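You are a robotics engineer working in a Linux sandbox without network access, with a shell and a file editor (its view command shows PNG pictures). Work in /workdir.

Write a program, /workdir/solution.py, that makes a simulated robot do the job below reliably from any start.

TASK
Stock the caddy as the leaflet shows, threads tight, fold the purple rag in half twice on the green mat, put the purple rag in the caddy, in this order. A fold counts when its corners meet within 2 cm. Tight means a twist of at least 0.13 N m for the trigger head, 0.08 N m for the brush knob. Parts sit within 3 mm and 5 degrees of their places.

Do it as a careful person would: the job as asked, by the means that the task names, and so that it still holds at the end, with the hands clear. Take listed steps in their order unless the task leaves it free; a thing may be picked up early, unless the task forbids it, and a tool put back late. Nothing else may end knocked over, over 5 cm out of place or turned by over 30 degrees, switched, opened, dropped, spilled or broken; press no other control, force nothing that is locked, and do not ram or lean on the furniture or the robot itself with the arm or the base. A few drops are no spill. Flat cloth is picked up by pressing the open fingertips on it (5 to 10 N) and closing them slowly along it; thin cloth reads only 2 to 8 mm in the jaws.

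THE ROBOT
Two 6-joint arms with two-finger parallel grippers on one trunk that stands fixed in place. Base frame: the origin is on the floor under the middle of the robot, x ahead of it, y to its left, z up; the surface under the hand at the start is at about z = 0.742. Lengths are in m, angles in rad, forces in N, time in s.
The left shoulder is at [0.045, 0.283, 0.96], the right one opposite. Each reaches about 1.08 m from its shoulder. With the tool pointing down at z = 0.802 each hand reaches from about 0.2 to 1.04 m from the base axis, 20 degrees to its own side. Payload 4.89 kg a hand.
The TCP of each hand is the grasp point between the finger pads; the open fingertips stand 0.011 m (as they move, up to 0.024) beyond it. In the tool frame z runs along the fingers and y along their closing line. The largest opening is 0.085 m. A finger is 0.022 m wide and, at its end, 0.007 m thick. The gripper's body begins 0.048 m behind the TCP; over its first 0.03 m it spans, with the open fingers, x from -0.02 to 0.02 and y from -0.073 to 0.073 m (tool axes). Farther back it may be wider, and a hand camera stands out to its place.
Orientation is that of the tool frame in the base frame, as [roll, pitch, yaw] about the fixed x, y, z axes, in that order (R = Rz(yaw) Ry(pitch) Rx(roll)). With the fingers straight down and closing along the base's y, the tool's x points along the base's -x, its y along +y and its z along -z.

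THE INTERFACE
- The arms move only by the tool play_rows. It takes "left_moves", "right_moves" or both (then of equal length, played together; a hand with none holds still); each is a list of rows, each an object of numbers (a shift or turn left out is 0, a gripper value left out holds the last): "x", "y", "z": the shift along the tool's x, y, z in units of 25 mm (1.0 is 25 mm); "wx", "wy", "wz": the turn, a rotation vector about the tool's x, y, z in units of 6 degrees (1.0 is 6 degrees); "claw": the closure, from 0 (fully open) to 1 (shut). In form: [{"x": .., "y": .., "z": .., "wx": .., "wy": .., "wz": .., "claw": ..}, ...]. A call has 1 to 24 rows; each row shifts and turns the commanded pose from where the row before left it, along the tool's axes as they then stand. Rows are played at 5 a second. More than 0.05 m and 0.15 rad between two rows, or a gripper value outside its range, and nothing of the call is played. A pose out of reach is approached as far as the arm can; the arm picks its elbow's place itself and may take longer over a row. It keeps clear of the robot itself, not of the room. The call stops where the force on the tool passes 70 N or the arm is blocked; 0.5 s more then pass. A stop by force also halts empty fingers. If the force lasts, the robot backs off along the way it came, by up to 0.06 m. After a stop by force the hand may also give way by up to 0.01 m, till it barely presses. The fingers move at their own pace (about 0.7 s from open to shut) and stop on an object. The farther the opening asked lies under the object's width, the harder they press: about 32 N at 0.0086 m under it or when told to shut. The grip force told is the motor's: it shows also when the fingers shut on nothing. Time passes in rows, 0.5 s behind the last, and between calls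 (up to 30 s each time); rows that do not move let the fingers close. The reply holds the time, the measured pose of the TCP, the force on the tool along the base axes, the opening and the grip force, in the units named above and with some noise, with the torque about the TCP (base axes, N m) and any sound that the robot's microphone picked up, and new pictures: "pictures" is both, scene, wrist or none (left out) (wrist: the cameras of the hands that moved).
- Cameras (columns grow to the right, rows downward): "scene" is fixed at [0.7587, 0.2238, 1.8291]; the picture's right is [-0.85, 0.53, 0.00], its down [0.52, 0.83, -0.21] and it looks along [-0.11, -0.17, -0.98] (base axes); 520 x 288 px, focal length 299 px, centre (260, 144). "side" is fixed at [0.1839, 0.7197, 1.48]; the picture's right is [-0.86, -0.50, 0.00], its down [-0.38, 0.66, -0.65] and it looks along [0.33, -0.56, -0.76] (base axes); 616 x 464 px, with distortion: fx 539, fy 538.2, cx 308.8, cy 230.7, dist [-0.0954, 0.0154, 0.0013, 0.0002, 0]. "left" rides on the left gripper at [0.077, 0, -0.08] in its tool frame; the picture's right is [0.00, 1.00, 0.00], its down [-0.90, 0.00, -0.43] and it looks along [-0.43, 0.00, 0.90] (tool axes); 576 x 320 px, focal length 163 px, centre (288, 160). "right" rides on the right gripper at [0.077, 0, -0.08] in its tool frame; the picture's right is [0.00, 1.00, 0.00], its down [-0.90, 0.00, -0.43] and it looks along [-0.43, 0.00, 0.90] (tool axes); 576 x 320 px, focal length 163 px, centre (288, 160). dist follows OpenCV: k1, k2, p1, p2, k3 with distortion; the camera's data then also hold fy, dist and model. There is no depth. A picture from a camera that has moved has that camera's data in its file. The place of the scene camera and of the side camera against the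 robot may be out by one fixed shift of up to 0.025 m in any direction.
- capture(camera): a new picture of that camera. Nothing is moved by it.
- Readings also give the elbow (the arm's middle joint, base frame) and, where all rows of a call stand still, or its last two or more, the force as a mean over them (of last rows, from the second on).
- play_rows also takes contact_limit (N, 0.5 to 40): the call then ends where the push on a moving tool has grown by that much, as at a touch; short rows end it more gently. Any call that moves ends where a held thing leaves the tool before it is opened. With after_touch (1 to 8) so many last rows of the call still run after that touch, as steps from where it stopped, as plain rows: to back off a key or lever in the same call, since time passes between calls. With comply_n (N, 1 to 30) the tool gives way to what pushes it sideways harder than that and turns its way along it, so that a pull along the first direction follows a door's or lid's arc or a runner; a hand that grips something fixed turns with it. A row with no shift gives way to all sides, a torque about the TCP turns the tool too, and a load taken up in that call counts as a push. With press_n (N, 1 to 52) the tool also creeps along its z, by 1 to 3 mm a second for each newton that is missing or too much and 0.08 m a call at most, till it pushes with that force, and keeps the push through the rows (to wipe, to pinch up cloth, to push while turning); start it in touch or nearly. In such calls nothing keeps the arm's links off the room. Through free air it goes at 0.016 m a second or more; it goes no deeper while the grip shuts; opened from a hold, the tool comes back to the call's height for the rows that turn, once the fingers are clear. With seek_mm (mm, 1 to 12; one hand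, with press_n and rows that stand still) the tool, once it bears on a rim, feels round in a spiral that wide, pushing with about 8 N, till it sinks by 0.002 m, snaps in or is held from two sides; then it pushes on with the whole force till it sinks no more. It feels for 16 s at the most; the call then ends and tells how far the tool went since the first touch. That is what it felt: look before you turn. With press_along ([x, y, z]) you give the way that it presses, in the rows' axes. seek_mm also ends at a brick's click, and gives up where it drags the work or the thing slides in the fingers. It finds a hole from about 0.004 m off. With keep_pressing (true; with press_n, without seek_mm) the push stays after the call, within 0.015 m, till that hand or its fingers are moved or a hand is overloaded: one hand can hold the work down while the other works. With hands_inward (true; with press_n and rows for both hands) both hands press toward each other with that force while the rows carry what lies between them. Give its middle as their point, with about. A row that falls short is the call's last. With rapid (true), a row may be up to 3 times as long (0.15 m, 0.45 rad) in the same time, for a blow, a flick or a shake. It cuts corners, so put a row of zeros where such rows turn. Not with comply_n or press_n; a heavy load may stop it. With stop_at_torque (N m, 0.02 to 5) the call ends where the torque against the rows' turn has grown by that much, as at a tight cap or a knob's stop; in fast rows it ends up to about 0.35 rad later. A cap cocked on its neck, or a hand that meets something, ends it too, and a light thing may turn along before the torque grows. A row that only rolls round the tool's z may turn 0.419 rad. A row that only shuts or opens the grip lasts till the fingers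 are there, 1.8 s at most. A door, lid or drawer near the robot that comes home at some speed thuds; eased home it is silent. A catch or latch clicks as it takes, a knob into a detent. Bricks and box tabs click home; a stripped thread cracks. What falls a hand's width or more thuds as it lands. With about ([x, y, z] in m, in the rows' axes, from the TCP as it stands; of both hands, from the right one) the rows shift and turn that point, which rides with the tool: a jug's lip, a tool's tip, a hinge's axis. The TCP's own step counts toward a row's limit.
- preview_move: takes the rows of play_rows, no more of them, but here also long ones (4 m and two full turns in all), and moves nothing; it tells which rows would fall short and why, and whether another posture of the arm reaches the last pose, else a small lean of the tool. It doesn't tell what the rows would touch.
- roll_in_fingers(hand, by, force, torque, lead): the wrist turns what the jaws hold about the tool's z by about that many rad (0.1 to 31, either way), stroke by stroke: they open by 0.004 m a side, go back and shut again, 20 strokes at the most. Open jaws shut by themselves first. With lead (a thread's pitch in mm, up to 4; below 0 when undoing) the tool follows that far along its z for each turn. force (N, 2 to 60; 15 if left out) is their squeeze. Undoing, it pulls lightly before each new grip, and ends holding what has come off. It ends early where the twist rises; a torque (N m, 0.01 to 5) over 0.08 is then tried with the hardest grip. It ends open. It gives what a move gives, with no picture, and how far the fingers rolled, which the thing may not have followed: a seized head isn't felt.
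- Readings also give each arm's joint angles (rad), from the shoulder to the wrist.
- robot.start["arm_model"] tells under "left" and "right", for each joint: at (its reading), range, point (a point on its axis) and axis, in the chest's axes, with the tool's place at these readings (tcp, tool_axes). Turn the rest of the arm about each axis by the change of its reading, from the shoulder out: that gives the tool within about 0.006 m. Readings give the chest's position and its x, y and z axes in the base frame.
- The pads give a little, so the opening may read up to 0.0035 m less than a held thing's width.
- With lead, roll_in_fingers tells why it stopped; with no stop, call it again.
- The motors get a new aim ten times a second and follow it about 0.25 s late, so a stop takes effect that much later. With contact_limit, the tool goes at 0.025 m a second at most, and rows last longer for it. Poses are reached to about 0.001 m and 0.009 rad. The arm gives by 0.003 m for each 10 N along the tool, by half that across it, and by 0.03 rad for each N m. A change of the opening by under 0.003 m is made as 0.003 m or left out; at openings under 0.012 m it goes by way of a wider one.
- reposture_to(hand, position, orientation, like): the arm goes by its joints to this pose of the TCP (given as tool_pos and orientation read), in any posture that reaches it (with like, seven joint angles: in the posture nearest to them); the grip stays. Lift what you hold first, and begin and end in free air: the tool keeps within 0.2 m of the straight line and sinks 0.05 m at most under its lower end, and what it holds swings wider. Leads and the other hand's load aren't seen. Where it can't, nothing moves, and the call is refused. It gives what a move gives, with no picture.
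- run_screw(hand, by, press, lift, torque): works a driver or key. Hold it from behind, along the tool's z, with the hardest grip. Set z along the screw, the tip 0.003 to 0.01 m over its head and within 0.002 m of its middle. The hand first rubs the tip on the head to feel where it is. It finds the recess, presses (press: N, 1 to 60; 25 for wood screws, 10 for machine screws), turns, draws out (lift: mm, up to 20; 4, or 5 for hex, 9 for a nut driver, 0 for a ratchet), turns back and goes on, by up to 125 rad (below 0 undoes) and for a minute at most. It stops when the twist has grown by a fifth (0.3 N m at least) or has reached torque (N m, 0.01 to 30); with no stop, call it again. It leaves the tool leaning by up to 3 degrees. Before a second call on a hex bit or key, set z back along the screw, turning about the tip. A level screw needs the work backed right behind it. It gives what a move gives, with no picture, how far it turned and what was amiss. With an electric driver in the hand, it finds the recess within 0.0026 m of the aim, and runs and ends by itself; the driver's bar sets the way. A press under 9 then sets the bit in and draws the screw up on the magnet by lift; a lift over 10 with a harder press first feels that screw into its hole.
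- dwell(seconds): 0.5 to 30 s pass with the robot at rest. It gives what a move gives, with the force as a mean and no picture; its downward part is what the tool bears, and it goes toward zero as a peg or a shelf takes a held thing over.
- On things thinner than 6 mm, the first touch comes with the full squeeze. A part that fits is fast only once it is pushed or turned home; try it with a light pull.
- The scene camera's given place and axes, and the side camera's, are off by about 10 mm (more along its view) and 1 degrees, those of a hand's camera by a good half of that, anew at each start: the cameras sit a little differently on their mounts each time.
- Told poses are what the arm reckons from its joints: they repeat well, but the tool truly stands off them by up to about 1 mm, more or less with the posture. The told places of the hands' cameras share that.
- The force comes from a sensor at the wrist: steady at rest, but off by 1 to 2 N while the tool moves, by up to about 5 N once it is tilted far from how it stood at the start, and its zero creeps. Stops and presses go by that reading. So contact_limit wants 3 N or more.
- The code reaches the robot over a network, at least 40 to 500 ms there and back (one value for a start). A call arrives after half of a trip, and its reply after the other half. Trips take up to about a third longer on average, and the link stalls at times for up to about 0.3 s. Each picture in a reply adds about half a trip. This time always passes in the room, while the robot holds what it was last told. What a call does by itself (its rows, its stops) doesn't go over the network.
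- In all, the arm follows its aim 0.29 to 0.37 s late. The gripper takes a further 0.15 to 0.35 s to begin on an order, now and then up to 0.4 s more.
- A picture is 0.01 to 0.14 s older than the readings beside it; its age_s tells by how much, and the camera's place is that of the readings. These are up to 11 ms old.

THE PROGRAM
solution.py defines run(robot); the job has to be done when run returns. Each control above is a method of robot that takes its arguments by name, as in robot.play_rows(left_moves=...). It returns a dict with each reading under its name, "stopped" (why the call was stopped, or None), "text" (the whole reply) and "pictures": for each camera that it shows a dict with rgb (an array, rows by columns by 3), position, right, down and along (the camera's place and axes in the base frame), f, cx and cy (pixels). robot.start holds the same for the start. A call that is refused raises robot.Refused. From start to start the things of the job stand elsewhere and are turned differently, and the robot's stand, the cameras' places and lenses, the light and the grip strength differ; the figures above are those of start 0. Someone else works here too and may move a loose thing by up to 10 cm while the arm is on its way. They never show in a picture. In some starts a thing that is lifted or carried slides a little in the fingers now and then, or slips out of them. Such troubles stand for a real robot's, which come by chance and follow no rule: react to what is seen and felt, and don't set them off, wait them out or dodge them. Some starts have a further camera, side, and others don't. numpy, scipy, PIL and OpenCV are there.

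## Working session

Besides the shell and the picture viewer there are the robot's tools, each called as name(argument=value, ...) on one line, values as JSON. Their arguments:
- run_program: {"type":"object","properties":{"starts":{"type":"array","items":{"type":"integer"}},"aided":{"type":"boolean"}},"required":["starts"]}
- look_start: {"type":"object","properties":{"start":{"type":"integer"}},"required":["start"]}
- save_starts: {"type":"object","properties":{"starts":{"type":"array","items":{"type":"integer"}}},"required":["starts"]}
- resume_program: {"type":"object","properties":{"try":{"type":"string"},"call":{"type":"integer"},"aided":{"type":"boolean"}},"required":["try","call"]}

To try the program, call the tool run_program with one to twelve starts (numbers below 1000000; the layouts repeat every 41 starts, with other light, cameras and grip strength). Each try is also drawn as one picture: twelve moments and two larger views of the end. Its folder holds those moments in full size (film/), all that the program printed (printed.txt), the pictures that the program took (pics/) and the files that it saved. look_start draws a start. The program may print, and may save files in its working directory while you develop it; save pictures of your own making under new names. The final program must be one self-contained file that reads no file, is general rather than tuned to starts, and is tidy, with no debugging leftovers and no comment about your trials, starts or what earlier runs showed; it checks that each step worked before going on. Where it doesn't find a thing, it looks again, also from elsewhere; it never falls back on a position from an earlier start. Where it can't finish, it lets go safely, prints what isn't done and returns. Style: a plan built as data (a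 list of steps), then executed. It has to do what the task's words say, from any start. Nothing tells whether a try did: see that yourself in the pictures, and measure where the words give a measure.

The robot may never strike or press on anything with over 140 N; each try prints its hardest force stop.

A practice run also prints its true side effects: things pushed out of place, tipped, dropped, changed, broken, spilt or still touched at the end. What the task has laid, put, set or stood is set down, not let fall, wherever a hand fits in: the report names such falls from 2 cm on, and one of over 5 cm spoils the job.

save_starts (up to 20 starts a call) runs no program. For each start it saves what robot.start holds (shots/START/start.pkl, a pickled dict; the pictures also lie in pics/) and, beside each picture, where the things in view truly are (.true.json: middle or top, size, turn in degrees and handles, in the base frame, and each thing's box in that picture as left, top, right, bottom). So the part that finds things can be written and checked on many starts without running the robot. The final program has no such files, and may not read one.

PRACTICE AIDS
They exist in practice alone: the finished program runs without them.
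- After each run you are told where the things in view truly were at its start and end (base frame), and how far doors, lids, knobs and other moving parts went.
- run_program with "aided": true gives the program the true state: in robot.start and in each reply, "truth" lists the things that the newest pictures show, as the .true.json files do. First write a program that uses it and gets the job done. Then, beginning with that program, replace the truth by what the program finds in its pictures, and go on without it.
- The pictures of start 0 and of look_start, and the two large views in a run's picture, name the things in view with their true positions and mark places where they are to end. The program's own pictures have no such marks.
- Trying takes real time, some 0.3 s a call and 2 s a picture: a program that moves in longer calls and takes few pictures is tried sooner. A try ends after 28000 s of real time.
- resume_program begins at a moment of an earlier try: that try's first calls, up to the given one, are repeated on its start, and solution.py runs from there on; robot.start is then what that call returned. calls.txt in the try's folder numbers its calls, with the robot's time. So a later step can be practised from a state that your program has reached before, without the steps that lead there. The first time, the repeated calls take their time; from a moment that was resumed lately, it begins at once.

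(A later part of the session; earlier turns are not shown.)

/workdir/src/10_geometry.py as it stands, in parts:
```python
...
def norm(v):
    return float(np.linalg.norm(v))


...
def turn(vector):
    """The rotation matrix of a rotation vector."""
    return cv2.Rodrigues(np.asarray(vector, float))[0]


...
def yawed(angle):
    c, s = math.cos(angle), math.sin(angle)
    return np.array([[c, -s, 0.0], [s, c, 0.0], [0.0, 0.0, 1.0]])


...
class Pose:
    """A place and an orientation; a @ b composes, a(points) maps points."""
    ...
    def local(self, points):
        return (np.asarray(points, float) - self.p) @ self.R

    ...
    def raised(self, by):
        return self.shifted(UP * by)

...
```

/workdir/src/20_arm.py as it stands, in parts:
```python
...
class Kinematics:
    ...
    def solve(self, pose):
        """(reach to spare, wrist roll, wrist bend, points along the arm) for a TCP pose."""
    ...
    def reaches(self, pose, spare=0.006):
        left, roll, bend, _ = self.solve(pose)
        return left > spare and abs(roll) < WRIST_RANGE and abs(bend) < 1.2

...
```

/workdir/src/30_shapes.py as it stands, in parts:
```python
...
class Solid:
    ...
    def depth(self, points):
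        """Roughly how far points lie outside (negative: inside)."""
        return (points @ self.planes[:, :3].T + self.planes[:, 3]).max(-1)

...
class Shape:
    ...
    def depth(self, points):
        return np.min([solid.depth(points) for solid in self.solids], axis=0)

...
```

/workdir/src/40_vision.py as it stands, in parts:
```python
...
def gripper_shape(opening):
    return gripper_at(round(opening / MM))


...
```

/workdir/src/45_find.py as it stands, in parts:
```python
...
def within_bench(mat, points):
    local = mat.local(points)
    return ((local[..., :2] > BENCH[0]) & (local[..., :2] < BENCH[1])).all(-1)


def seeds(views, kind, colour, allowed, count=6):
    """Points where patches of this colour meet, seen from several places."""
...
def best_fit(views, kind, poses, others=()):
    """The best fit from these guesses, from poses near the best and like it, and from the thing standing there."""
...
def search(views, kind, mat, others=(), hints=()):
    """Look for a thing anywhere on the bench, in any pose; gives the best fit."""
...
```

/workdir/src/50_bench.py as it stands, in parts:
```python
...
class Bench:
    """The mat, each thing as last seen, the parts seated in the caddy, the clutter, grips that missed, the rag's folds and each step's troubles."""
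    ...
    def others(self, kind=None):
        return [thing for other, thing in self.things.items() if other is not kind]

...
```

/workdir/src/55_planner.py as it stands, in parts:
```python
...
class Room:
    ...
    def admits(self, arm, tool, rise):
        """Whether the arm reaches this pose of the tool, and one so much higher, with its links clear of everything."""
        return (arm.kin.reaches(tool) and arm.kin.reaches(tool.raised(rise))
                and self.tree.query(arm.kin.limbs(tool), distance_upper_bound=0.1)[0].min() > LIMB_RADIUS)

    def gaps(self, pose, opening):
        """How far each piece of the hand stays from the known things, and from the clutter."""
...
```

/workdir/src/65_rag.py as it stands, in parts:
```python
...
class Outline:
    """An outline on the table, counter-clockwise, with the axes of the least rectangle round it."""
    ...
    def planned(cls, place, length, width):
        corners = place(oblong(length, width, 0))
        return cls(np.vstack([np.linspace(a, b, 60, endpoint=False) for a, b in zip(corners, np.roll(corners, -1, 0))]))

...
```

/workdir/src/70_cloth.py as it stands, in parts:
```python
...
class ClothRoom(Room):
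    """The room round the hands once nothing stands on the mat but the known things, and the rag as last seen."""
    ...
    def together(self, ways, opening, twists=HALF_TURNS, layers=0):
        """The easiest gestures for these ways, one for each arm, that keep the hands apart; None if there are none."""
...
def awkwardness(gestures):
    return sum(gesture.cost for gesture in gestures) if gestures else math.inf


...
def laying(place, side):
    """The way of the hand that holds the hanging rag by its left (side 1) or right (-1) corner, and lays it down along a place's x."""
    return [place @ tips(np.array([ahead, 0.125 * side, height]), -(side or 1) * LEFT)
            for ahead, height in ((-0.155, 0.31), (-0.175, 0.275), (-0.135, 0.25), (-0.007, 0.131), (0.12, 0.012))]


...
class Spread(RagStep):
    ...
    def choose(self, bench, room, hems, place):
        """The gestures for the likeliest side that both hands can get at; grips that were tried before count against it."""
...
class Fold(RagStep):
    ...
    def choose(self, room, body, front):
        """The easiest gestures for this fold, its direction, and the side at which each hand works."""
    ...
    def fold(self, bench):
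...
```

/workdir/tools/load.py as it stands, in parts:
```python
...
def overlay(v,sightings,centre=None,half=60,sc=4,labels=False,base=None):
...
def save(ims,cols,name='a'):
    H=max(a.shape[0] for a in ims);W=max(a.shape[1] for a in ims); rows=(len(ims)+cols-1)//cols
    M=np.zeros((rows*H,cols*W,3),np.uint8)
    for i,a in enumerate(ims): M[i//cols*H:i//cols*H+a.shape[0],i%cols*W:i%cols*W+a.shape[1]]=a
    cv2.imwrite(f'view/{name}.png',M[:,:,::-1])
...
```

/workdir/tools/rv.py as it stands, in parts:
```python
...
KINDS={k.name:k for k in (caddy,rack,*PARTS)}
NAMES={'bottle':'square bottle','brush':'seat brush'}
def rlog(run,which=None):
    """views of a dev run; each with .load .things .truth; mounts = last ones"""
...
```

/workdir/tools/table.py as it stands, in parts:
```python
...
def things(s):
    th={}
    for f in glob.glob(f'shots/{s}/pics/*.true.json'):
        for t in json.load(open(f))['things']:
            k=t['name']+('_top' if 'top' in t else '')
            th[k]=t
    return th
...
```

```bash
cd /workdir; export OMP_NUM_THREADS=1 OPENBLAS_NUM_THREADS=1; head -14 runs/031_start333/dev.txt | cut -c1-130; grep -n "STOPPED" runs/031_start333/dev.txt | cut -c1-200; cat > tools/t53.py <<'EOF'
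exec(open('tools/rv.py').read().split("if __name__")[0])
run,i=sys.argv[1].split(':'); i=int(i); b,V=rlog(run,[i]); bench=Bench(b); bench.mat=V[i].mat; bench.things=V[i].things; bench.clutter=b.clutter
print(bench.mat.p,math.degrees(bench.mat.yaw),{k.name:bench.mat.local(s.middle).round(2)[:2].tolist() for k,s in bench.things.items()})
room, body, (width, length) = ClothRoom(bench), bench.body, RAG_SIDES
for yaw, aside in itertools.product(np.radians([0, 15, 28]), np.arange(-0.28, -0.12, 0.02)):
    nearest = min(-0.003, MAT.vertices[:, 0].min() + 0.012 + (length * math.cos(yaw) + width * math.sin(yaw)) / 2)
    place = bench.mat @ Pose([max(nearest, min(0.64 - bench.mat.p[0], 0.018)), aside, 0], yawed(yaw))
    flat, halved = (Outline.planned(place @ Pose(AHEAD * (part - length) / 2), part + 0.016, width) for part in (length, length / 2))
    free = np.linalg.norm(np.maximum(abs(place.local(room.known))[:, :2] - [length / 2, width / 2], 0), axis=1).min()
    c=[awkwardness(room.together({body.left: laying(place, 1)[::2], body.right: laying(place, -1)[::2]}, 0.035))]
    for fold, room.rag in ((FIRST_FOLD, flat), (SECOND_FOLD, halved)): c.append(awkwardness(fold.choose(room, body, -place.R[:, 0])[0]))
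    print(round(math.degrees(yaw)),round(aside,2),'free %.3f off %.3f'%(free,MAT.depth(bench.mat.local(flat.points)).max()),np.round(c,1))
EOF
python tools/t53.py 031_start333:11; sed -n 1,60p src/20_arm.py
```

```text
   0 #0 v-1 ===== look over the bench
  24 #16 v9   found caddy n10 merit 0.61 [0.687 0.046 0.766] tilt 0 err [-1.3  2.1] yaw 0.0
  24 #16 v9   found caddy n10 merit 0.71 [0.688 0.045 0.766] tilt 0 err [-0.3  1.3] yaw -0.2
  24 #16 v9   found rack n10 merit 0.53 [0.758 0.301 0.774] tilt 0 
  24 #16 v9   found bottle n10 merit 0.72 [ 0.821 -0.47   0.805] tilt 0 err [-0.7  1.7 -0.9] tilt 0/0
  24 #16 v9   found roller handle n10 merit 0.78 [0.847 0.196 0.817] tilt 0 err [-0.   0.4 -0.8] tilt 0/0
  24 #16 v9   found roll cover n10 merit 0.63 [ 0.679 -0.283  0.78 ] tilt 0 err [ 0.   2.2 -0.4] tilt 0/0
  24 #16 v9   found brush n10 merit 0.67 [ 0.787 -0.349  0.764] tilt 0 err [-1.1  1.9 -0.8] tilt 0/0
  24 #16 v9   found brush knob n10 merit 0.77 [ 0.617 -0.112  0.755] tilt 0 err [-0.   0.9 -0.3] tilt 0/0
  24 #16 v9   found dip tube n10 merit 0.63 [0.651 0.3   0.814] tilt 0 err [ 1.4 -0.1 -0.1] tilt 0/0
  24 #16 v9   found trigger head n10 merit 0.63 [0.737 0.3   0.783] tilt 0 err [ 0.5  0.5 -0.3] tilt 0/0
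  24 #16 v9   found lint roll n10 merit 0.78 [ 0.703 -0.447  0.78 ] tilt 0 err [-1.   1.5 -0.4] tilt 0/0
  24 #16 v9 ===== clear
  70 #23 v9 SOUND heard: thud, thud
16: 101 #34 v9 STOPPED stopped in row 1 (left hand): the force on the tool passed its limit at 70 N (the readings are from after the stop); the commanded pose is now the measured one
[ 0.7498 -0.1088  0.742 ] -0.0823645162148812 {'caddy': [-0.06, 0.15], 'rack': [0.01, 0.41], 'roller handle': [0.04, 0.08], 'dip tube': [0.04, 0.22], 'trigger head': [0.04, 0.24], 'bottle': [0.04, 0.22], 'brush': [0.04, 0.15], 'brush knob': [0.04, 0.15], 'lint roll': [0.04, 0.08], 'roll cover': [0.04, 0.08]}
0 -0.28 free 0.195 off 0.000 [inf inf  0.]
0 -0.26 free 0.175 off 0.000 [inf inf  0.]
0 -0.24 free 0.155 off 0.000 [inf inf  0.]
0 -0.22 free 0.135 off 0.000 [inf inf  0.]
0 -0.2 free 0.115 off 0.000 [inf inf  0.]
0 -0.18 free 0.095 off 0.000 [inf inf  0.]
0 -0.16 free 0.075 off 0.000 [inf inf  0.]
0 -0.14 free 0.055 off 0.000 [inf inf  0.]
0 -0.12 free 0.035 off 0.000 [inf inf  0.]
15 -0.28 free 0.163 off 0.003 [inf inf  0.]
15 -0.26 free 0.143 off 0.000 [inf inf  0.]
15 -0.24 free 0.123 off 0.000 [inf inf  0.]
15 -0.22 free 0.103 off 0.000 [inf inf  0.]
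15 -0.2 free 0.084 off 0.000 [inf inf  0.]
15 -0.18 free 0.064 off 0.000 [0.3 inf 0. ]
15 -0.16 free 0.045 off 0.000 [inf inf  0.]
15 -0.14 free 0.025 off 0.000 [inf inf  0.]
15 -0.12 free 0.006 off 0.000 [inf inf  0.]
28 -0.28 free 0.143 off 0.024 [ 1. inf  0.]
28 -0.26 free 0.123 off 0.004 [ 1. inf  0.]
28 -0.24 free 0.103 off 0.004 [0.8 inf 0. ]
28 -0.22 free 0.083 off 0.004 [0.5 inf 0. ]
28 -0.2 free 0.063 off 0.004 [0.5 inf 0. ]
28 -0.18 free 0.044 off 0.004 [0.4 inf 0. ]
28 -0.16 free 0.024 off 0.004 [inf inf  0.]
28 -0.14 free 0.005 off 0.004 [inf inf  0.]
28 -0.12 free 0.000 off 0.004 [inf inf  0.]
# ---------------------------------------------------------------- arms

FULL_OPENING = 0.085
ROW_SHIFT, ROW_TURN = 0.025, math.radians(6)
MAX_ROWS = 24
WRIST_RANGE = 2.9
LIMB_RADIUS = 0.075
CRUISE = TABLE + 0.21
MIRROR = np.diag([1.0, -1.0, 1.0])


def finger_reach(opening):
    """How far the fingertips stand beyond the TCP at this opening."""
    return float(np.interp(opening, [0, 0.017, 0.038, 0.059, 0.085], [0.024, 0.0243, 0.0227, 0.0189, 0.0107]))


class Kinematics:
    """The elbow-up posture of one arm, with lengths taken from the robot's own model."""

    def __init__(self, start, side):
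        model = start["arm_model"][side]
        self.flip = np.eye(3) if side == "left" else MIRROR
        point = (np.array(model["point"]) + start["chest position"]) @ self.flip
        tcp = (np.array(model["tcp"]) + start["chest position"]) @ self.flip
        across = np.array(model["axis"][1]) @ self.flip
        along_wrist = np.array(model["axis"][5]) @ self.flip

        def in_plane(v):
            return norm(v - across * (v @ across))

        centre = point[5] + along_wrist * ((point[6] - point[5]) @ along_wrist)
        self.base = point[0]
        self.upper, self.fore = in_plane(point[3] - point[1]), in_plane(point[4] - point[3])
        self.link, self.hand = in_plane(centre - point[4]), norm(tcp - centre)
        self.offset = abs((centre - self.base) @ across)
        self.shoulder = self.base @ self.flip

    def solve(self, pose):
        """(reach to spare, wrist roll, wrist bend, points along the arm) for a TCP pose."""
        z, x = self.flip @ pose.R[:, 2], self.flip @ pose.R[:, 0]
        centre = self.flip @ pose.p - self.hand * z
        v = centre - self.base
        pan = -bearing(v) - math.asin(min(1.0, self.offset / math.hypot(v[0], v[1])))
        across, out = np.array([math.sin(pan), math.cos(pan), 0.0]), heading(-pan)
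        link = unit(np.cross(z, across))
        wrist = v - self.link * link
        r, h = wrist @ out, wrist[2]
        span = math.hypot(r, h)
        cosine = (self.upper ** 2 + span ** 2 - self.fore ** 2) / (2 * self.upper * span)
        rise = math.atan2(h, r) + math.acos(np.clip(cosine, -1, 1))
        elbow = self.base + self.upper * (math.cos(rise) * out + math.sin(rise) * UP)
        roll = math.atan2(np.cross(-link, x) @ -z, -link @ x)
        points = np.array([elbow, self.base + r * out + h * UP, self.base + wrist, centre]) @ self.flip
        spare = min(self.upper + self.fore - span, span - 0.2)
        return spare, roll, math.asin(np.clip(z @ across, -1, 1)), points

    def limbs(self, pose):
        """Points along the arm, from the shoulder to the wrist."""
        joints = np.vstack([self.shoulder, self.solve(pose)[3]])
        return np.vstack([np.linspace(a, b, 2 + int(norm(b - a) / 0.05))[1:] for a, b in zip(joints, joints[1:])])
```

```bash
cd /workdir; export OMP_NUM_THREADS=1 OPENBLAS_NUM_THREADS=1; cat > tools/t54.py <<'EOF'
exec(open('tools/rv.py').read().split("if __name__")[0])
run,i=sys.argv[1].split(':'); i=int(i); b,V=rlog(run,[i]); bench=Bench(b); bench.mat=V[i].mat; bench.things=V[i].things; bench.clutter=b.clutter
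room, body, (width, length) = ClothRoom(bench), bench.body, RAG_SIDES
def why(arm,tip,op):
    out=''
    for lean in np.radians(range(-30,31,5)):
        pose=tip@Pose(R=turn([0,lean,0]))@Pose([0,0,-FINGERTIPS]); known,cl=room.gaps(pose.raised(0.005),op)
        lowest = min(pose(solid.vertices)[:, 2].min() for solid in gripper_shape(op).solids[4:])
        s=arm.kin.solve(pose)
        out+='R' if s[0]<0.012 else 'w' if abs(s[1])>2.9 else 'r' if not arm.kin.reaches(pose.raised(.03)) else 'L' if not room.admits(arm,pose,.03) else 'T' if lowest<TABLE+.025 else 'K' if known.min()<.004 else 'C' if cl.min()<=0 else '.'
    return out
for yaw,aside in ((0,-0.14),(0,-0.18),(15,-0.18),(28,-0.2)):
    yaw=math.radians(yaw)
    nearest = min(-0.003, MAT.vertices[:, 0].min() + 0.012 + (length * math.cos(yaw) + width * math.sin(yaw)) / 2)
    place = bench.mat @ Pose([max(nearest, min(0.64 - bench.mat.p[0], 0.018)), aside, 0], yawed(yaw)); print(place.p,round(math.degrees(yaw)))
    flat=Outline.planned(place,length+.016,width); t=-place.R[:,0]
    for arm,side in zip(body.arms,(1,-1)):
        print(arm.side,'lay',*[why(arm,p,.035) for p in laying(place,side)[::2]])
        way=FIRST_FOLD.arc(flat,t,side*place.R[:,1],0.6)
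        for tw in (0,math.pi): print('   f1',*[why(arm,p@Pose(R=yawed(tw)),.04) for p in way[::3]])
EOF
python tools/t54.py 031_start333:11
```

```text
[ 0.7076 -0.2488  0.742 ] 0
left lay ...........rR ............r LLLLRRRRRRRRR
   f1 LLLRRRRRRRRRR KKKKKKK.RRRRR ............. ............. .............
   f1 RRRRRRRRRRLLL RRRRR...KKKKK ............. ............. .............
right lay ............. ............. .............
   f1 ............. ............. ............. ............. .............
   f1 ............. ............. ............. ............. .............
[ 0.7075 -0.2888  0.742 ] 0
left lay .........rRRR ..........rRR LLLRRRRRRRRRR
   f1 LRRRRRRRRRRRR KKKKKKRRRRRRR ...........RR ............. .............
   f1 RRRRRRRRRRRRL RRRRRRR....KK RR........... ............. .............
right lay ............. ............. .............
   f1 ............. ............. ............. ............. .............
   f1 ............. ............. ............. ............. .............
[ 0.7383 -0.2888  0.742 ] 15
left lay .......rRRRRR ........rRRRR LLLLKRRRRRRRR
   f1 LLLLRRRRRRRRR KKKKKKKRRRRRR ..........RRR ............R .............
   f1 RRRRRRRRRLLLL RRRRRR....KKK RRR.......... R............ ww...........
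right lay ............. ............. .............
   f1 ............. ............. ............. ............. .............
   f1 ............. ............. ............. ............. .............
[ 0.7465 -0.3088  0.742 ] 28
left lay ......RRRRRRR .......RRRRRR KK....RRRRRRR
   f1 LLLLLKRRRRRRR .......RRRRRR ........RRRRR .........RRRR ..........RRR
   f1 RRRRRRR.LLLLL RRRRRR....... RRRRR........ RRRRww....... RRRwwww......
right lay ............. ............. R............
   f1 RR........... ............. ............. ............. w............
   f1 ...........RR ............. ............. ............. .............
```

```bash
cd /workdir; cat src/45_find.py; sed -n 110,266p src/40_vision.py
```

```text
# ---------------------------------------------------------------- finding things

BENCH = np.array([[-0.26, -0.56], [0.40, 0.62]])
SURE, LIKELY = 0.55, 0.42


def locate_flat(views, kind, yaws):
    """A first guess of a large flat thing's pose: the place and turn that cover most of its colour."""
    cell, shape = 0.005, kind.shape
    grid = plan_grid(np.arange(-0.2, 1.6, cell), np.arange(-0.9, 0.9, cell), TABLE + shape.vertices[:, 2].mean() / 2)
    worth = np.where(colour_table(*kind.telling), 1.0, -0.6 * colour_table("mat", "grey", "white", "beige"))
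    evidence = sum(worth[view.labels_at(grid)] for view in views).astype(np.float32)
    steps = np.arange(-int(shape.radius / cell), int(shape.radius / cell) + 1) * cell
    middle = np.r_[shape.middle[:2], shape.vertices[:, 2].min() + MM]
    found = []
    for yaw in np.radians(yaws):
        footprint = shape.depth(plan_grid(steps, steps, 0.0) @ yawed(yaw) + middle) < 0
        covered = cv2.filter2D(evidence, -1, footprint.astype(np.float32))
        best = np.unravel_index(covered.argmax(), covered.shape)
        found.append((covered[best], Pose(grid[best] - yawed(yaw) @ middle, yawed(yaw)).at_height(TABLE)))
    return max(found, key=lambda item: item[0])[1]


def within_bench(mat, points):
    local = mat.local(points)
    return ((local[..., :2] > BENCH[0]) & (local[..., :2] < BENCH[1])).all(-1)


def seeds(views, kind, colour, allowed, count=6):
    """Points where patches of this colour meet, seen from several places."""
    number, found = COLOURS.index(colour), []
    heights = TABLE + np.arange(0.002, 0.2, 0.003)
    for view in views:
        mask = (view.labels == number).astype(np.uint8)
        _, patches, stats, _ = cv2.connectedComponentsWithStats(mask, connectivity=4)
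        spread = stats[1:, cv2.CC_STAT_AREA] ** 0.5 * (view.pose.p[2] - TABLE) / view.focal
        likely = 1 + np.flatnonzero((spread > kind.shape.radius / 12) & (spread < kind.shape.radius * 5))
        if not len(likely):
            continue
        middles = ndimage.maximum_position(cv2.distanceTransform(mask, cv2.DIST_L2, 3), patches, likely)
        lines = view.on_plane(np.array(middles)[:, None, ::-1], heights)
        labels = np.array([other.labels_at(lines) for other in views])
        weights = np.array([np.linalg.norm(lines - other.pose.p, axis=-1).clip(0.3) / 0.3 for other in views]) ** -4
        hits, seen = labels == number, labels != UNSEEN
        votes = np.where(allowed(lines) & (hits.sum(0) > 1), (hits * weights).sum(0) / ((seen * weights).sum(0) + 0.3), 0)
        votes = ndimage.gaussian_filter1d(votes, 1.5, axis=1) - 0.5 * (heights - TABLE)
        found += [(row.max(), line[row.argmax()]) for row, line in zip(votes, lines) if row.max() > 0.2]
    chosen = []
    for _, point in sorted(found, key=lambda item: -item[0]):
        if all(norm(point - other) > 0.6 * kind.shape.radius for other in chosen):
            chosen.append(point)
    return chosen[:count]


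class Clues:
    """The views nearest to a point, and their pixels of a thing's telling colours round it."""

    def __init__(self, views, kind, point, reach):
        showing = [view for view in views if view.labels_at(point) != UNSEEN]
        self.kind, self.views, self.marks = kind, sorted(showing or views, key=lambda view: norm(view.pose.p - point))[:5], []
        for view in self.views:
            scale, marks = view.pose.local(point)[2] / view.focal, []
            for colour in kind.telling:
                pixels = np.argwhere(view.mask(colour))[:, ::-1]
                pixels = pixels[np.linalg.norm(pixels - view.project(point), axis=1) * scale < reach]
                picks = np.linspace(0, len(pixels) - 1, min(16, len(pixels) // 3)).astype(int)
                marks.append((pixels[picks], kind.looks[:, COLOURS.index(colour)] == 1, scale))
            self.marks.append(marks)

    def merit(self, turns, places):
        """For many poses at once: how well the shape's colours fill its outline, end there, and account for the marks."""
        kind, shape = self.kind, self.kind.shape
        points = shape.skin[kind.probes] @ turns.transpose(0, 2, 1) + places[:, None]
        normals = shape.skin_normals[kind.probes] @ turns.transpose(0, 2, 1)
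        probe = np.arange(len(kind.probes))
        inner = outer = met = inner_count = outer_count = mark_count = 0
        for view, marks in zip(self.views, self.marks):
            uv = view.project(points - 1.5 * MM * normals)
            within, beyond = view.labels_under(uv), view.labels_at(points + 4 * MM * normals)
            facing = (unit(view.pose.p - points) * normals).sum(-1)
            shown, grazing = (facing > -0.1) & (within != UNSEEN), (1 - abs(facing)) ** 2 * (beyond != UNSEEN)
            inner, inner_count = inner + (shown * kind.looks[probe, within]).sum(1), inner_count + shown.sum(1)
            outer, outer_count = outer + (grazing * kind.looks[probe, beyond]).sum(1), outer_count + grazing.sum(1)
            for pixels, alike, scale in marks:
                near = uv[:, alike]
                gaps = ((near ** 2).sum(-1)[..., None] - 2 * near @ pixels.T).min(1) + (pixels ** 2).sum(1)
                met, mark_count = met + (1 / (1 + gaps * (4 * scale / shape.radius) ** 2)).sum(1), mark_count + len(pixels)
        rise = (turns[:, 2] @ shape.vertices.T).min(1) + places[:, 2] - TABLE
        afloat = np.clip((rise - 0.009) * 3, 0, 0.1) + np.maximum(-rise - 0.002, 0) * 30
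        filled = inner / (inner_count + len(probe) / 4) - 0.4 * outer / (outer_count + 1)
        return 0.6 * filled + 0.4 * met / (mark_count + 4) - afloat


def guesses(views, kind, colour, seed, random):
    """The likeliest poses of a thing that has this colour at this point, each with its merit."""
    shape, draws = kind.shape, 6000
    clues = Clues(views, kind, seed, 1.6 * shape.radius)
    ups = unit(random.normal(size=(draws, 3)))
    ups[::2] = unit(np.vstack([np.eye(3), -np.eye(3), [UP] * 3])[random.integers(9, size=draws // 2)] + 0.01 * ups[::2])
    ahead = unit(np.cross(ups, random.normal(size=(draws, 3))))
    turns = np.stack([ahead, np.cross(ups, ahead), ups], 1)
    anchors = shape.skin[random.choice(kind.probes[kind.looks[:, COLOURS.index(colour)] == 1], draws)]
    places = seed - np.einsum("nij,nj->ni", turns, 0.9 * anchors + 0.1 * shape.middle)
    rise = (turns[:, 2] @ shape.vertices.T).min(1) + places[:, 2] - TABLE
    keep = np.argsort(abs(rise - 0.004) + 0.02 * random.random(draws))[:1500]
    turns, places = turns[keep], places[keep] - UP * np.minimum(rise[keep], 0)[:, None]
    merit = clues.merit(turns, places)
    best = np.argsort(-merit)
    for number, scale in ((24, 0.3), (16, 0.2), (12, 0.15), (8, 0.1), (8, 0.07), (6, 0.05), (6, 0.03)):
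        turns, places, tries = turns[best[:number]], places[best[:number]], 32
        steps = random.normal(size=(2, number, tries, 3)) * scale * random.random((2, number, tries, 1))
        steps[:, :, 0] = 0
        middles = np.repeat(places + turns @ shape.middle, tries, 0)
        turns = Rotation.from_rotvec(1.5 * steps[0].reshape(-1, 3)).as_matrix() @ np.repeat(turns, tries, 0)
        places = middles + 0.8 * shape.radius * steps[1].reshape(-1, 3) - turns @ shape.middle
        merit = clues.merit(turns, places)
        best = merit.reshape(number, tries).argmax(1) + tries * np.arange(number)
        best = best[np.argsort(-merit[best])]
    return [(merit[i], Pose(places[i], turns[i])) for i in best]


def refine(views, kind, pose, others=(), reaches=(3, 2, 1.5, 1.5), play=ANY_WAY):
    """Fit a thing from this guess, and judge the fit by its edges and its colours."""
    sighting = Sighting(kind.shape, pose, ON_MAT if kind.flat else play)
    fit(views, [sighting], reaches, others=others)
    clues = Clues(views, kind, sighting.middle, 1.2 * kind.shape.radius)
    colours = clues.merit(sighting.pose.R[None], sighting.pose.p[None])[0]
    sighting.views = views
    sighting.merit = (sighting.score + colours) / 2 * min(1.0, sighting.seen / 20)
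    return sighting


def floor_under(point, others):
    """The height of the mat under a point, or of a low board or floor that lies there."""
    tops = [other.pose(solid.vertices)[:, 2].max() for other in others for solid in other.shape.solids
            if solid.depth(other.pose.local(point * [1, 1, 0] + UP * (TABLE + MM))) < 0]
    return max([top for top in tops if top < TABLE + 0.01], default=TABLE)


def best_fit(views, kind, poses, others=()):
    """The best fit from these guesses, from poses near the best and like it, and from the thing standing there."""
    def merit(sighting):
        return sighting.merit

    random = np.random.default_rng(0)
    best = max((refine(views, kind, pose, others) for pose in poses), key=merit)
    for twin, reaches in itertools.product(kind.twins, ((5, 3, 2, 1.5, 1.5), (3, 2, 1.5, 1.5))):
        best = max(best, refine(views, kind, best.pose @ twin, others, reaches), key=merit)
    if kind.flat:
        return best
    for _ in range(8):
        spin, shift = random.normal(size=(2, 3)) * [[0.12], [0.002]]
        best = max(best, refine(views, kind, best.pose.turned(turn(spin), best.middle).shifted(shift), others), key=merit)
    if kind.ends_alike and best.pose.axis[2] < 0:
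        best.pose = best.pose @ end_for_end(kind.shape)
    upright = best.pose.turned(swing(best.pose.axis, UP), best.middle).at_height(floor_under(best.middle, others))
    standing = refine(views, kind, upright, others, (4, 3, 2, 1.5), STANDING)
    return standing if standing.merit > best.merit - (0.15 if kind.gap(standing.pose, best.pose) < 0.0055 else 0.025) else best


def search(views, kind, mat, others=(), hints=()):
    """Look for a thing anywhere on the bench, in any pose; gives the best fit."""
    def allowed(points):
        free = within_bench(mat, points)
        for other in others:
            near = free & (np.linalg.norm(points - other.middle, axis=-1) < other.shape.radius)
            free[near] = other.shape.depth(other.pose.local(points[near])) > 0.003
        return free

    random = np.random.default_rng(len(views))
    ranked = [item for colour in kind.telling for seed in seeds(views, kind, colour, allowed)
              for item in guesses(views, kind, colour, seed, random)]
    groups = [[pose] for pose in hints]
    for _, pose in sorted(ranked, key=lambda item: -item[0]):
        middle = pose(kind.shape.middle)
        group = next((group for group in groups if norm(group[0](kind.shape.middle) - middle) < kind.shape.radius), None)
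        if group is None:
            groups += [[pose]] if allowed(middle[None])[0] else []
        elif len(group) < 5 and all(kind.gap(pose, other) > 0.005 for other in group):
            group.append(pose)
    best = Sighting(kind.shape, Pose())
    for number, group in enumerate(groups[:7]):
        if number < 3 or best.merit < SURE:
            best = max(best, best_fit(views, kind, group, others), key=lambda sighting: sighting.merit)
    return best


def raised_points(views, mat):
    """Points on whatever stands on the table: for each place, the height at which the pictures agree best."""
    cell, heights = 0.004, np.r_[0:0.06:0.004, 0.06:0.3:0.006]
    ground = mat(plan_grid(*[np.arange(low - 0.05, high + 0.08, cell) for low, high in BENCH.T], 0.0))
    logs = [np.log(view.image + 0.15) for view in views]

    def mean(image):
        return cv2.GaussianBlur(image, (0, 0), 1.5)

    agreement = []
    for height in heights:
        total, own, count = 0, 0, 0
        for view, image in zip(views, logs):
            uv = view.project(ground + UP * height)
            seen = cv2.erode(view.sees(uv).astype(np.float32), np.ones((5, 5)))
            detail = sample(image, uv)
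            detail -= mean(detail)
            detail *= (seen / np.sqrt(mean((detail ** 2).sum(-1)) + 0.02 ** 2))[..., None]
            total, own, count = total + detail, own + (detail ** 2).sum(-1), count + seen
        agreement.append(mean(((total ** 2).sum(-1) - own) / np.maximum(count * (count - 1), 8)))
    agreement = np.array(agreement)
    best, height = agreement.max(0), heights[agreement.argmax(0)]
    sure = (best > 0.4) & (best > agreement[:2].max(0) + 0.15) & (height > 0.01)
    sure &= abs(height - ndimage.median_filter(np.where(sure, height, 0), 5)) < 0.012
    return (ground + UP * height[..., None])[sure]


def leaflet_heights(points, plan):
    """The height over each place of the plan of the board that leans back beyond the mat (all in the mat's frame)."""
    points = points[(points[:, 0] > MAT.vertices[:, 0].max()) & (abs(points[:, 1]) < MAT.vertices[:, 1].max())]
    if len(points) < 60:
        return 0.0
    terms, random = np.c_[np.ones(len(points)), points[:, 1:]], np.random.default_rng(0)
    planes = [np.linalg.lstsq(terms[picks], points[picks, 0], rcond=None)[0] for picks in random.integers(len(points), size=(200, 3))]
    on_it = max((abs(terms @ plane - points[:, 0]) < 0.005 for plane in planes if plane[2] > 0.2), key=np.sum, default=[])
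    if np.sum(on_it) < 50:
        return 0.0
    foot, skew, lean = np.linalg.lstsq(terms[on_it], points[on_it, 0], rcond=None)[0]
    x, y = plan[..., 0], plan[..., 1]
    beside = (y < points[on_it, 1].min() - 0.04) | (y > points[on_it, 1].max() + 0.04)
    return np.where(beside, 0.0, np.clip((x - foot - skew * y) / lean, 0, 0.27))


def mostly(views, points, test):
    """Where most of the views that see these points pass a test, given as a picture for each view."""
    pixels = [view.project(points) for view in views]
    seen = np.array([view.sees(uv) for view, uv in zip(views, pixels)])
    passed = np.array([sample(test(view).astype(np.float32), uv) > 0.5 for view, uv in zip(views, pixels)])
    return (seen & passed).sum(0) > 0.6 * seen.sum(0)


def clutter(views, mat, things):
    """Points on all that stands on the table besides the known things."""
    cell, points = 0.008, raised_points(views, mat)
    for thing in things:
        points = points[thing.shape.depth(thing.pose.local(points)) > 0.015]
    points = mat.local(points[(points[:, 2] < TABLE + 0.08) | (MAT.depth(mat.local(points) * [1, 1, 0]) > MM)])
    points = points[points[:, 0] > MAT.vertices[:, 0].min() - 0.02]
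    plan = plan_grid(*[np.arange(low - 0.06, high + 0.1, cell) for low, high in BENCH.T], 0.0)
    heights = np.zeros(plan.shape[:2])
    np.maximum.at(heights, tuple(np.rint((points - plan[0, 0])[:, :2] / cell).astype(int).T), points[:, 2])
    # Plain dark boxes show their height only here and there.
    dim = mostly(views, mat(plan), lambda view: view.light < TABLE_LIGHT / 2) & (MAT.depth(plan) > 0.01)
    patches, count = ndimage.label(ndimage.binary_opening(dim, np.ones((3, 3))))
    tops = np.r_[0, ndimage.maximum(ndimage.maximum_filter(heights, 3), patches, np.arange(count) + 1)]
    small = np.bincount(patches.ravel()) * cell ** 2 < 0.012
    rag = 0.01 * mostly(views, mat(plan), lambda view: view.mask("purple"))
    heights = np.maximum(np.maximum(heights, (tops * small)[patches]), np.maximum(rag, leaflet_heights(points, plan)))
    lowest = ndimage.minimum_filter(heights, 3)
    return mat(np.vstack([(plan + UP * (heights - down)[..., None])[heights - down > np.maximum(lowest - cell, 0)]
                          for down in np.arange(0, 0.3, cell)]))


        self.labels[self.mask("grey", "beige", "purple") & (self.light < -0.25) & (self.tint[..., 1] < 0.3)] = COLOURS.index("dark")
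        grey = (self.mask("grey") & (self.light > 0.3)).astype(np.float32)
        around = (cv2.blur(grey * self.light, (61, 61)) + 0.1 * TABLE_LIGHT) / (cv2.blur(grey, (61, 61)) + 0.1)
        self.labels[(grey > 0) & (self.light > around + 0.13)] = COLOURS.index("white")

    @property
    def pose(self):
        return self.told @ self.arm.mount if self.arm else self.told

    def project(self, points):
        local = self.pose.local(points)
        return self.centre + self.focal * local[..., :2] / np.maximum(local[..., 2:], 1e-4)

    def rays(self, uv):
        flat = (np.asarray(uv, float) - self.centre) / self.focal
        return unit(np.concatenate([flat, np.ones_like(flat[..., :1])], -1) @ self.pose.R.T)

    def on_plane(self, uv, z):
        rays, eye = self.rays(uv), self.pose.p
        return eye + rays * ((z - eye[2]) / np.minimum(rays[..., 2], -1e-3))[..., None]

    def mask(self, *colours):
        return colour_table(*colours)[self.labels]

    def silhouette(self, shape, pose, grow=0, solids=None):
        mask = np.zeros(self.size[::-1], np.uint8)
        for solid in shape.solids[:solids]:
            points = pose(solid.vertices)
            ahead = self.pose.local(points)[:, 2] > 0.01
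            if ahead.sum() > 2:
                outline = np.clip(self.project(points[ahead]), -2000, 2000)
                cv2.fillConvexPoly(mask, cv2.convexHull((outline * 16).astype(np.int32)), 1, shift=4)
        return cv2.dilate(mask, np.ones((2 * grow + 1,) * 2, np.uint8)) > 0

    def labels_under(self, uv):
        pixel = np.clip(uv + 0.5, 0, self.size - 1).astype(int)
        return self.labels[pixel[..., 1], pixel[..., 0]]

    def sees(self, uv):
        """Whether these pixels lie in the picture and clear of the robot."""
        return self.labels_under(uv) != UNSEEN

    def labels_at(self, points):
        return self.labels_under(self.project(points))


# ---------------------------------------------------------------- fitting shapes to pictures

ON_MAT = (0.05, 0.05, 1e-5, 1e-5, 1e-5, 1.0)
STANDING = (0.05, 0.05, 0.0005, 0.001, 0.001, 1.0)
ANY_WAY = (0.05, 0.05, 0.05, 0.5, 0.5, 0.5)
MOUNT_PLAY = np.array([0.006, 0.006, 0.006, 0.01, 0.01, 0.01])
EDGE_STRENGTH = 0.035


class Sighting:
    """A shape at a pose, and how far a fit may shift and turn it along the given axes."""

    def __init__(self, shape, pose, play=ON_MAT, axes=None):
        self.shape, self.pose, self.guess = shape, pose, pose
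        self.play, self.axes = np.array(play), np.eye(3) if axes is None else axes
        self.score, self.seen, self.merit, self.views = 0.0, 0, 0.0, []

    @property
    def middle(self):
        return self.pose(self.shape.middle)

    def drift(self):
        """The shift and turn since the first guess, along the axes of its play."""
        shift = self.middle - self.guess(self.shape.middle)
        return np.r_[shift @ self.axes, turn_vector(self.pose.R @ self.guess.R.T) @ self.axes]

    def nudge(self, step):
        self.pose = self.pose.turned(turn(self.axes @ step[3:]), self.middle).shifted(self.axes @ step[:3])


def edge_samples(view, sighting, others=(), outline_only=False):
    """Points on the shape's visible edges, their pixels, and the outward directions across them."""
    shape, pose, eye = sighting.shape, sighting.pose, view.pose.p
    index, outline = shape.edges_from(pose.local(eye))
    index = index[outline] if outline_only else index
    points = pose(shape.points[index])
    uv = view.project(points)
    keep = view.sees(uv)
    for other in others:
        if other is not sighting and keep.any():
            keep[keep] = ~other.shape.hides(other.pose.local(eye), other.pose.local(points[keep]))
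    index, points, uv = index[keep], points[keep], uv[keep]
    along = unit(view.project(points + MM * shape.along[index] @ pose.R.T) - uv)
    across = np.c_[-along[:, 1], along[:, 0]]
    outward = view.project(points + MM * (shape.face_a[index] + shape.face_b[index]) @ pose.R.T) - uv
    return points, uv, across * np.where((outward * across).sum(1) < 0, -1, 1)[:, None]


def find_edges(view, uv, across, reach, colours=None):
    """For each pixel, the offset across to the likeliest edge within reach, and its weight.

    With colours, the edge is where those colours end; else it is any step in the picture.
    """
    offsets = np.arange(-reach - 1.5, reach + 1.6, 0.5)
    spots = uv[:, None] + offsets[:, None] * across[:, None]
    along = np.c_[across[:, 1], -across[:, 0]][:, None]
    image = cv2.GaussianBlur(view.mask(*colours).astype(np.float32), (0, 0), 1.0) if colours else view.image
    profile = sum(sample(image, spots + side * along) for side in (-1, 0, 1)) / 3
    slope = profile[:, :-2] - profile[:, 2:]
    strength = np.maximum(slope, 0) * 0.3 if colours else np.linalg.norm(slope, axis=-1)
    before, here, after = strength[:, :-2], strength[:, 1:-1], strength[:, 2:]
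    offsets = offsets[2:-2]
    firm = here / (here + EDGE_STRENGTH * 2)
    merit = np.where((here >= before) & (here > after), firm * np.exp(-0.7 * (offsets / reach) ** 2), 0)
    rows, best = np.arange(len(uv)), merit.argmax(1)
    a, b, c = before[rows, best], here[rows, best], after[rows, best]
    offset = offsets[best] + 0.25 * np.clip((c - a) / np.maximum(2 * b - a - c, 1e-9), -1, 1)
    return offset, np.where(merit[rows, best] > 0, b ** 2 / (b ** 2 + EDGE_STRENGTH ** 2), 0)


def fit(views, sightings, reaches=(3, 2, 1.5, 1.5), by_colour=False, arms=(), others=()):
    """Move the sightings, and the camera mounts of these arms, till the shapes' edges meet those in the views."""
    first = {item: 6 * i for i, item in enumerate([*sightings, *arms])}
    for reach in reaches:
        blocks, offsets, weights = [], [], []
        for sighting in sightings:
            colours = {name for solid in sighting.shape.solids for name in solid.colours} if by_colour else None
            hits = []
            for view in views:
                points, uv, across = edge_samples(view, sighting, [*sightings, *others], by_colour)
                if not len(points):
                    continue
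                offset, weight = find_edges(view, uv, across, reach, colours)
                local = view.pose.local(points)
                slope = np.c_[across, -(across * local[:, :2]).sum(1) / local[:, 2]] * view.focal / local[:, 2:]
                world = slope @ view.pose.R.T
                rows = np.zeros((len(points), 6 * len(first)))
                rows[:, first[sighting]:][:, :6] = np.c_[world @ sighting.axes, np.cross(points - sighting.middle, world) @ sighting.axes]
                if view.arm in arms:
                    rows[:, first[view.arm]:][:, :6] = -np.c_[slope, np.cross(local, slope)]
                blocks.append(rows), offsets.append(offset), weights.append(weight)
                hits.append(weight * np.exp(-(offset / 0.9) ** 2))
            sighting.seen = sum(map(len, hits))
            sighting.score = float(np.concatenate(hits).mean()) if hits else 0.0
        if not blocks:
            return
        jacobian, offset, weight = np.vstack(blocks), np.concatenate(offsets), np.concatenate(weights)
        firmness = 1.0 / np.concatenate([s.play for s in sightings] + [MOUNT_PLAY] * len(arms)) ** 2
        drift = np.concatenate([s.drift() for s in sightings] + [np.r_[a.mount.p, turn_vector(a.mount.R)] for a in arms])
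        step = np.zeros(len(drift))
        for scale in (reach, reach / 2, reach / 3):
            trust = weight / (1 + ((offset - jacobian @ step) / scale) ** 2) / reach ** 2
            step = np.linalg.solve(jacobian.T @ (jacobian * trust[:, None]) + np.diag(firmness),
                                   jacobian.T @ (trust * offset) - firmness * drift)
        for sighting in sightings:
            sighting.nudge(step[first[sighting]:][:6])
        for arm in arms:
            part = step[first[arm]:][:6]
            arm.mount = arm.mount @ Pose(part[:3], turn(part[3:]))
```

```bash
cd /workdir; python - <<'EOF'
import re,glob
n=0
for f in sorted(glob.glob('runs/02[6-9]*/dev.txt')+glob.glob('runs/03*/dev.txt')):
    seen=set()
    for l in open(f):
        m=re.search(r' v(\d+) +found (.*) n(\d+) merit (\S+) \[(.*?)\] tilt (\d+) err \[(.*?)\]',l)
        if m and m[2]!='caddy':
            e=max(abs(float(x)) for x in m[7].split()); n+=m[1]=='9'
            if (e>15 and float(m[4])>0.40 or m[1]=='9' and float(m[4])<0.52) and (m[2],m[3]) not in seen:
                seen.add((m[2],m[3])); s=int(re.search(r'start(\d+)',f)[1]); print(f[6:8],s,'L%d'%(s%41),'v'+m[1],m[2],'n'+m[3],m[4],m[5],'err %d'%e)
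print(n)
EOF
export OMP_NUM_THREADS=1 OPENBLAS_NUM_THREADS=1; cat > tools/t55.py <<'EOF'
exec(open('tools/rv.py').read().split("if __name__")[0])
run,name=sys.argv[1:3]; b,V=rlog(run,list(range(11))); views=[V[i] for i in range(10)]; bench=Bench(b); bench.mat=V[10].mat; bench.things=V[10].things; kind=KINDS[name]
c=np.array(V[9].truth[NAMES.get(name,name)]['centre']); print(c,bench.mat.local(c))
s=best_fit(views,kind,[Pose(c-kind.shape.middle)],bench.others(kind)); print('true fit',s.merit,s.score,s.seen)
for col in kind.telling: print(col,[(p-c).round(2).tolist() for p in seeds(views,kind,col,lambda p:within_bench(bench.mat,p),12)])
near=sorted(views,key=lambda v:norm(v.pose.p-c))[:5]
save([overlay(v,[],c,(50,50),2.5,lab) for lab in (False,True) for v in near],5)
EOF
python tools/t55.py 031_start331 "lint roll"
```

```text
27 243 L38 v9 brush knob n10 0.51  0.632 -0.568  0.759 err 330
27 243 L38 v18 brush knob n3 0.55  0.635 -0.619  0.764 err 380
27 243 L38 v28 brush n10 0.46 0.602 0.347 0.767 err 744
27 243 L38 v45 bottle n10 0.43 0.912 0.067 0.785 err 831
30 299 L12 v9 lint roll n10 0.47 0.737 0.449 0.774 err 868
30 325 L38 v52 brush knob n3 0.55  0.634 -0.618  0.755 err 380
30 325 L38 v73 brush knob n10 0.55  0.63  -0.564  0.758 err 327
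31 331 L3 v9 lint roll n10 0.46  0.886 -0.149  0.771 err 317
31 340 L12 v9 lint roll n10 0.45 0.841 0.181 0.769 err 600
575
[ 0.571 -0.467  0.78 ] [-0.0302 -0.4571  0.038 ]
true fit 0.5821298514081653 0.6575649671462833 574
white [[-0.07, 0.87, 0.1], [0.28, 0.34, 0.13], [0.18, 0.66, 0.03], [0.27, 0.35, 0.15], [0.27, 0.57, 0.05], [0.15, 0.67, 0.02], [0.2, -0.05, 0.06], [0.31, 0.34, 0.02], [0.31, 0.42, 0.0], [-0.02, -0.0, 0.04], [0.28, 0.51, 0.1], [0.31, 0.7, 0.04]]
amber [[0.2, 0.27, 0.06], [0.19, 0.25, 0.04], [0.23, 0.88, 0.06], [0.2, 0.87, 0.03], [0.21, 0.88, -0.03], [0.21, 0.86, 0.07], [0.21, 0.85, 0.01], [0.03, 1.07, -0.04], [0.22, 0.86, 0.11], [0.34, 0.38, 0.03], [0.22, 0.86, -0.02], [0.03, 1.07, 0.01]]
wood [[-0.05, 0.26, -0.02], [-0.01, 0.26, 0.01], [0.14, 0.88, -0.01], [0.09, 0.87, -0.02], [0.01, 0.87, -0.02], [-0.02, 0.86, -0.03], [-0.05, 0.26, 0.0], [0.15, 0.87, -0.04], [-0.08, 0.86, -0.02], [0.11, 1.07, -0.02], [0.2, 0.28, -0.02], [0.34, 0.57, 0.06]]
```

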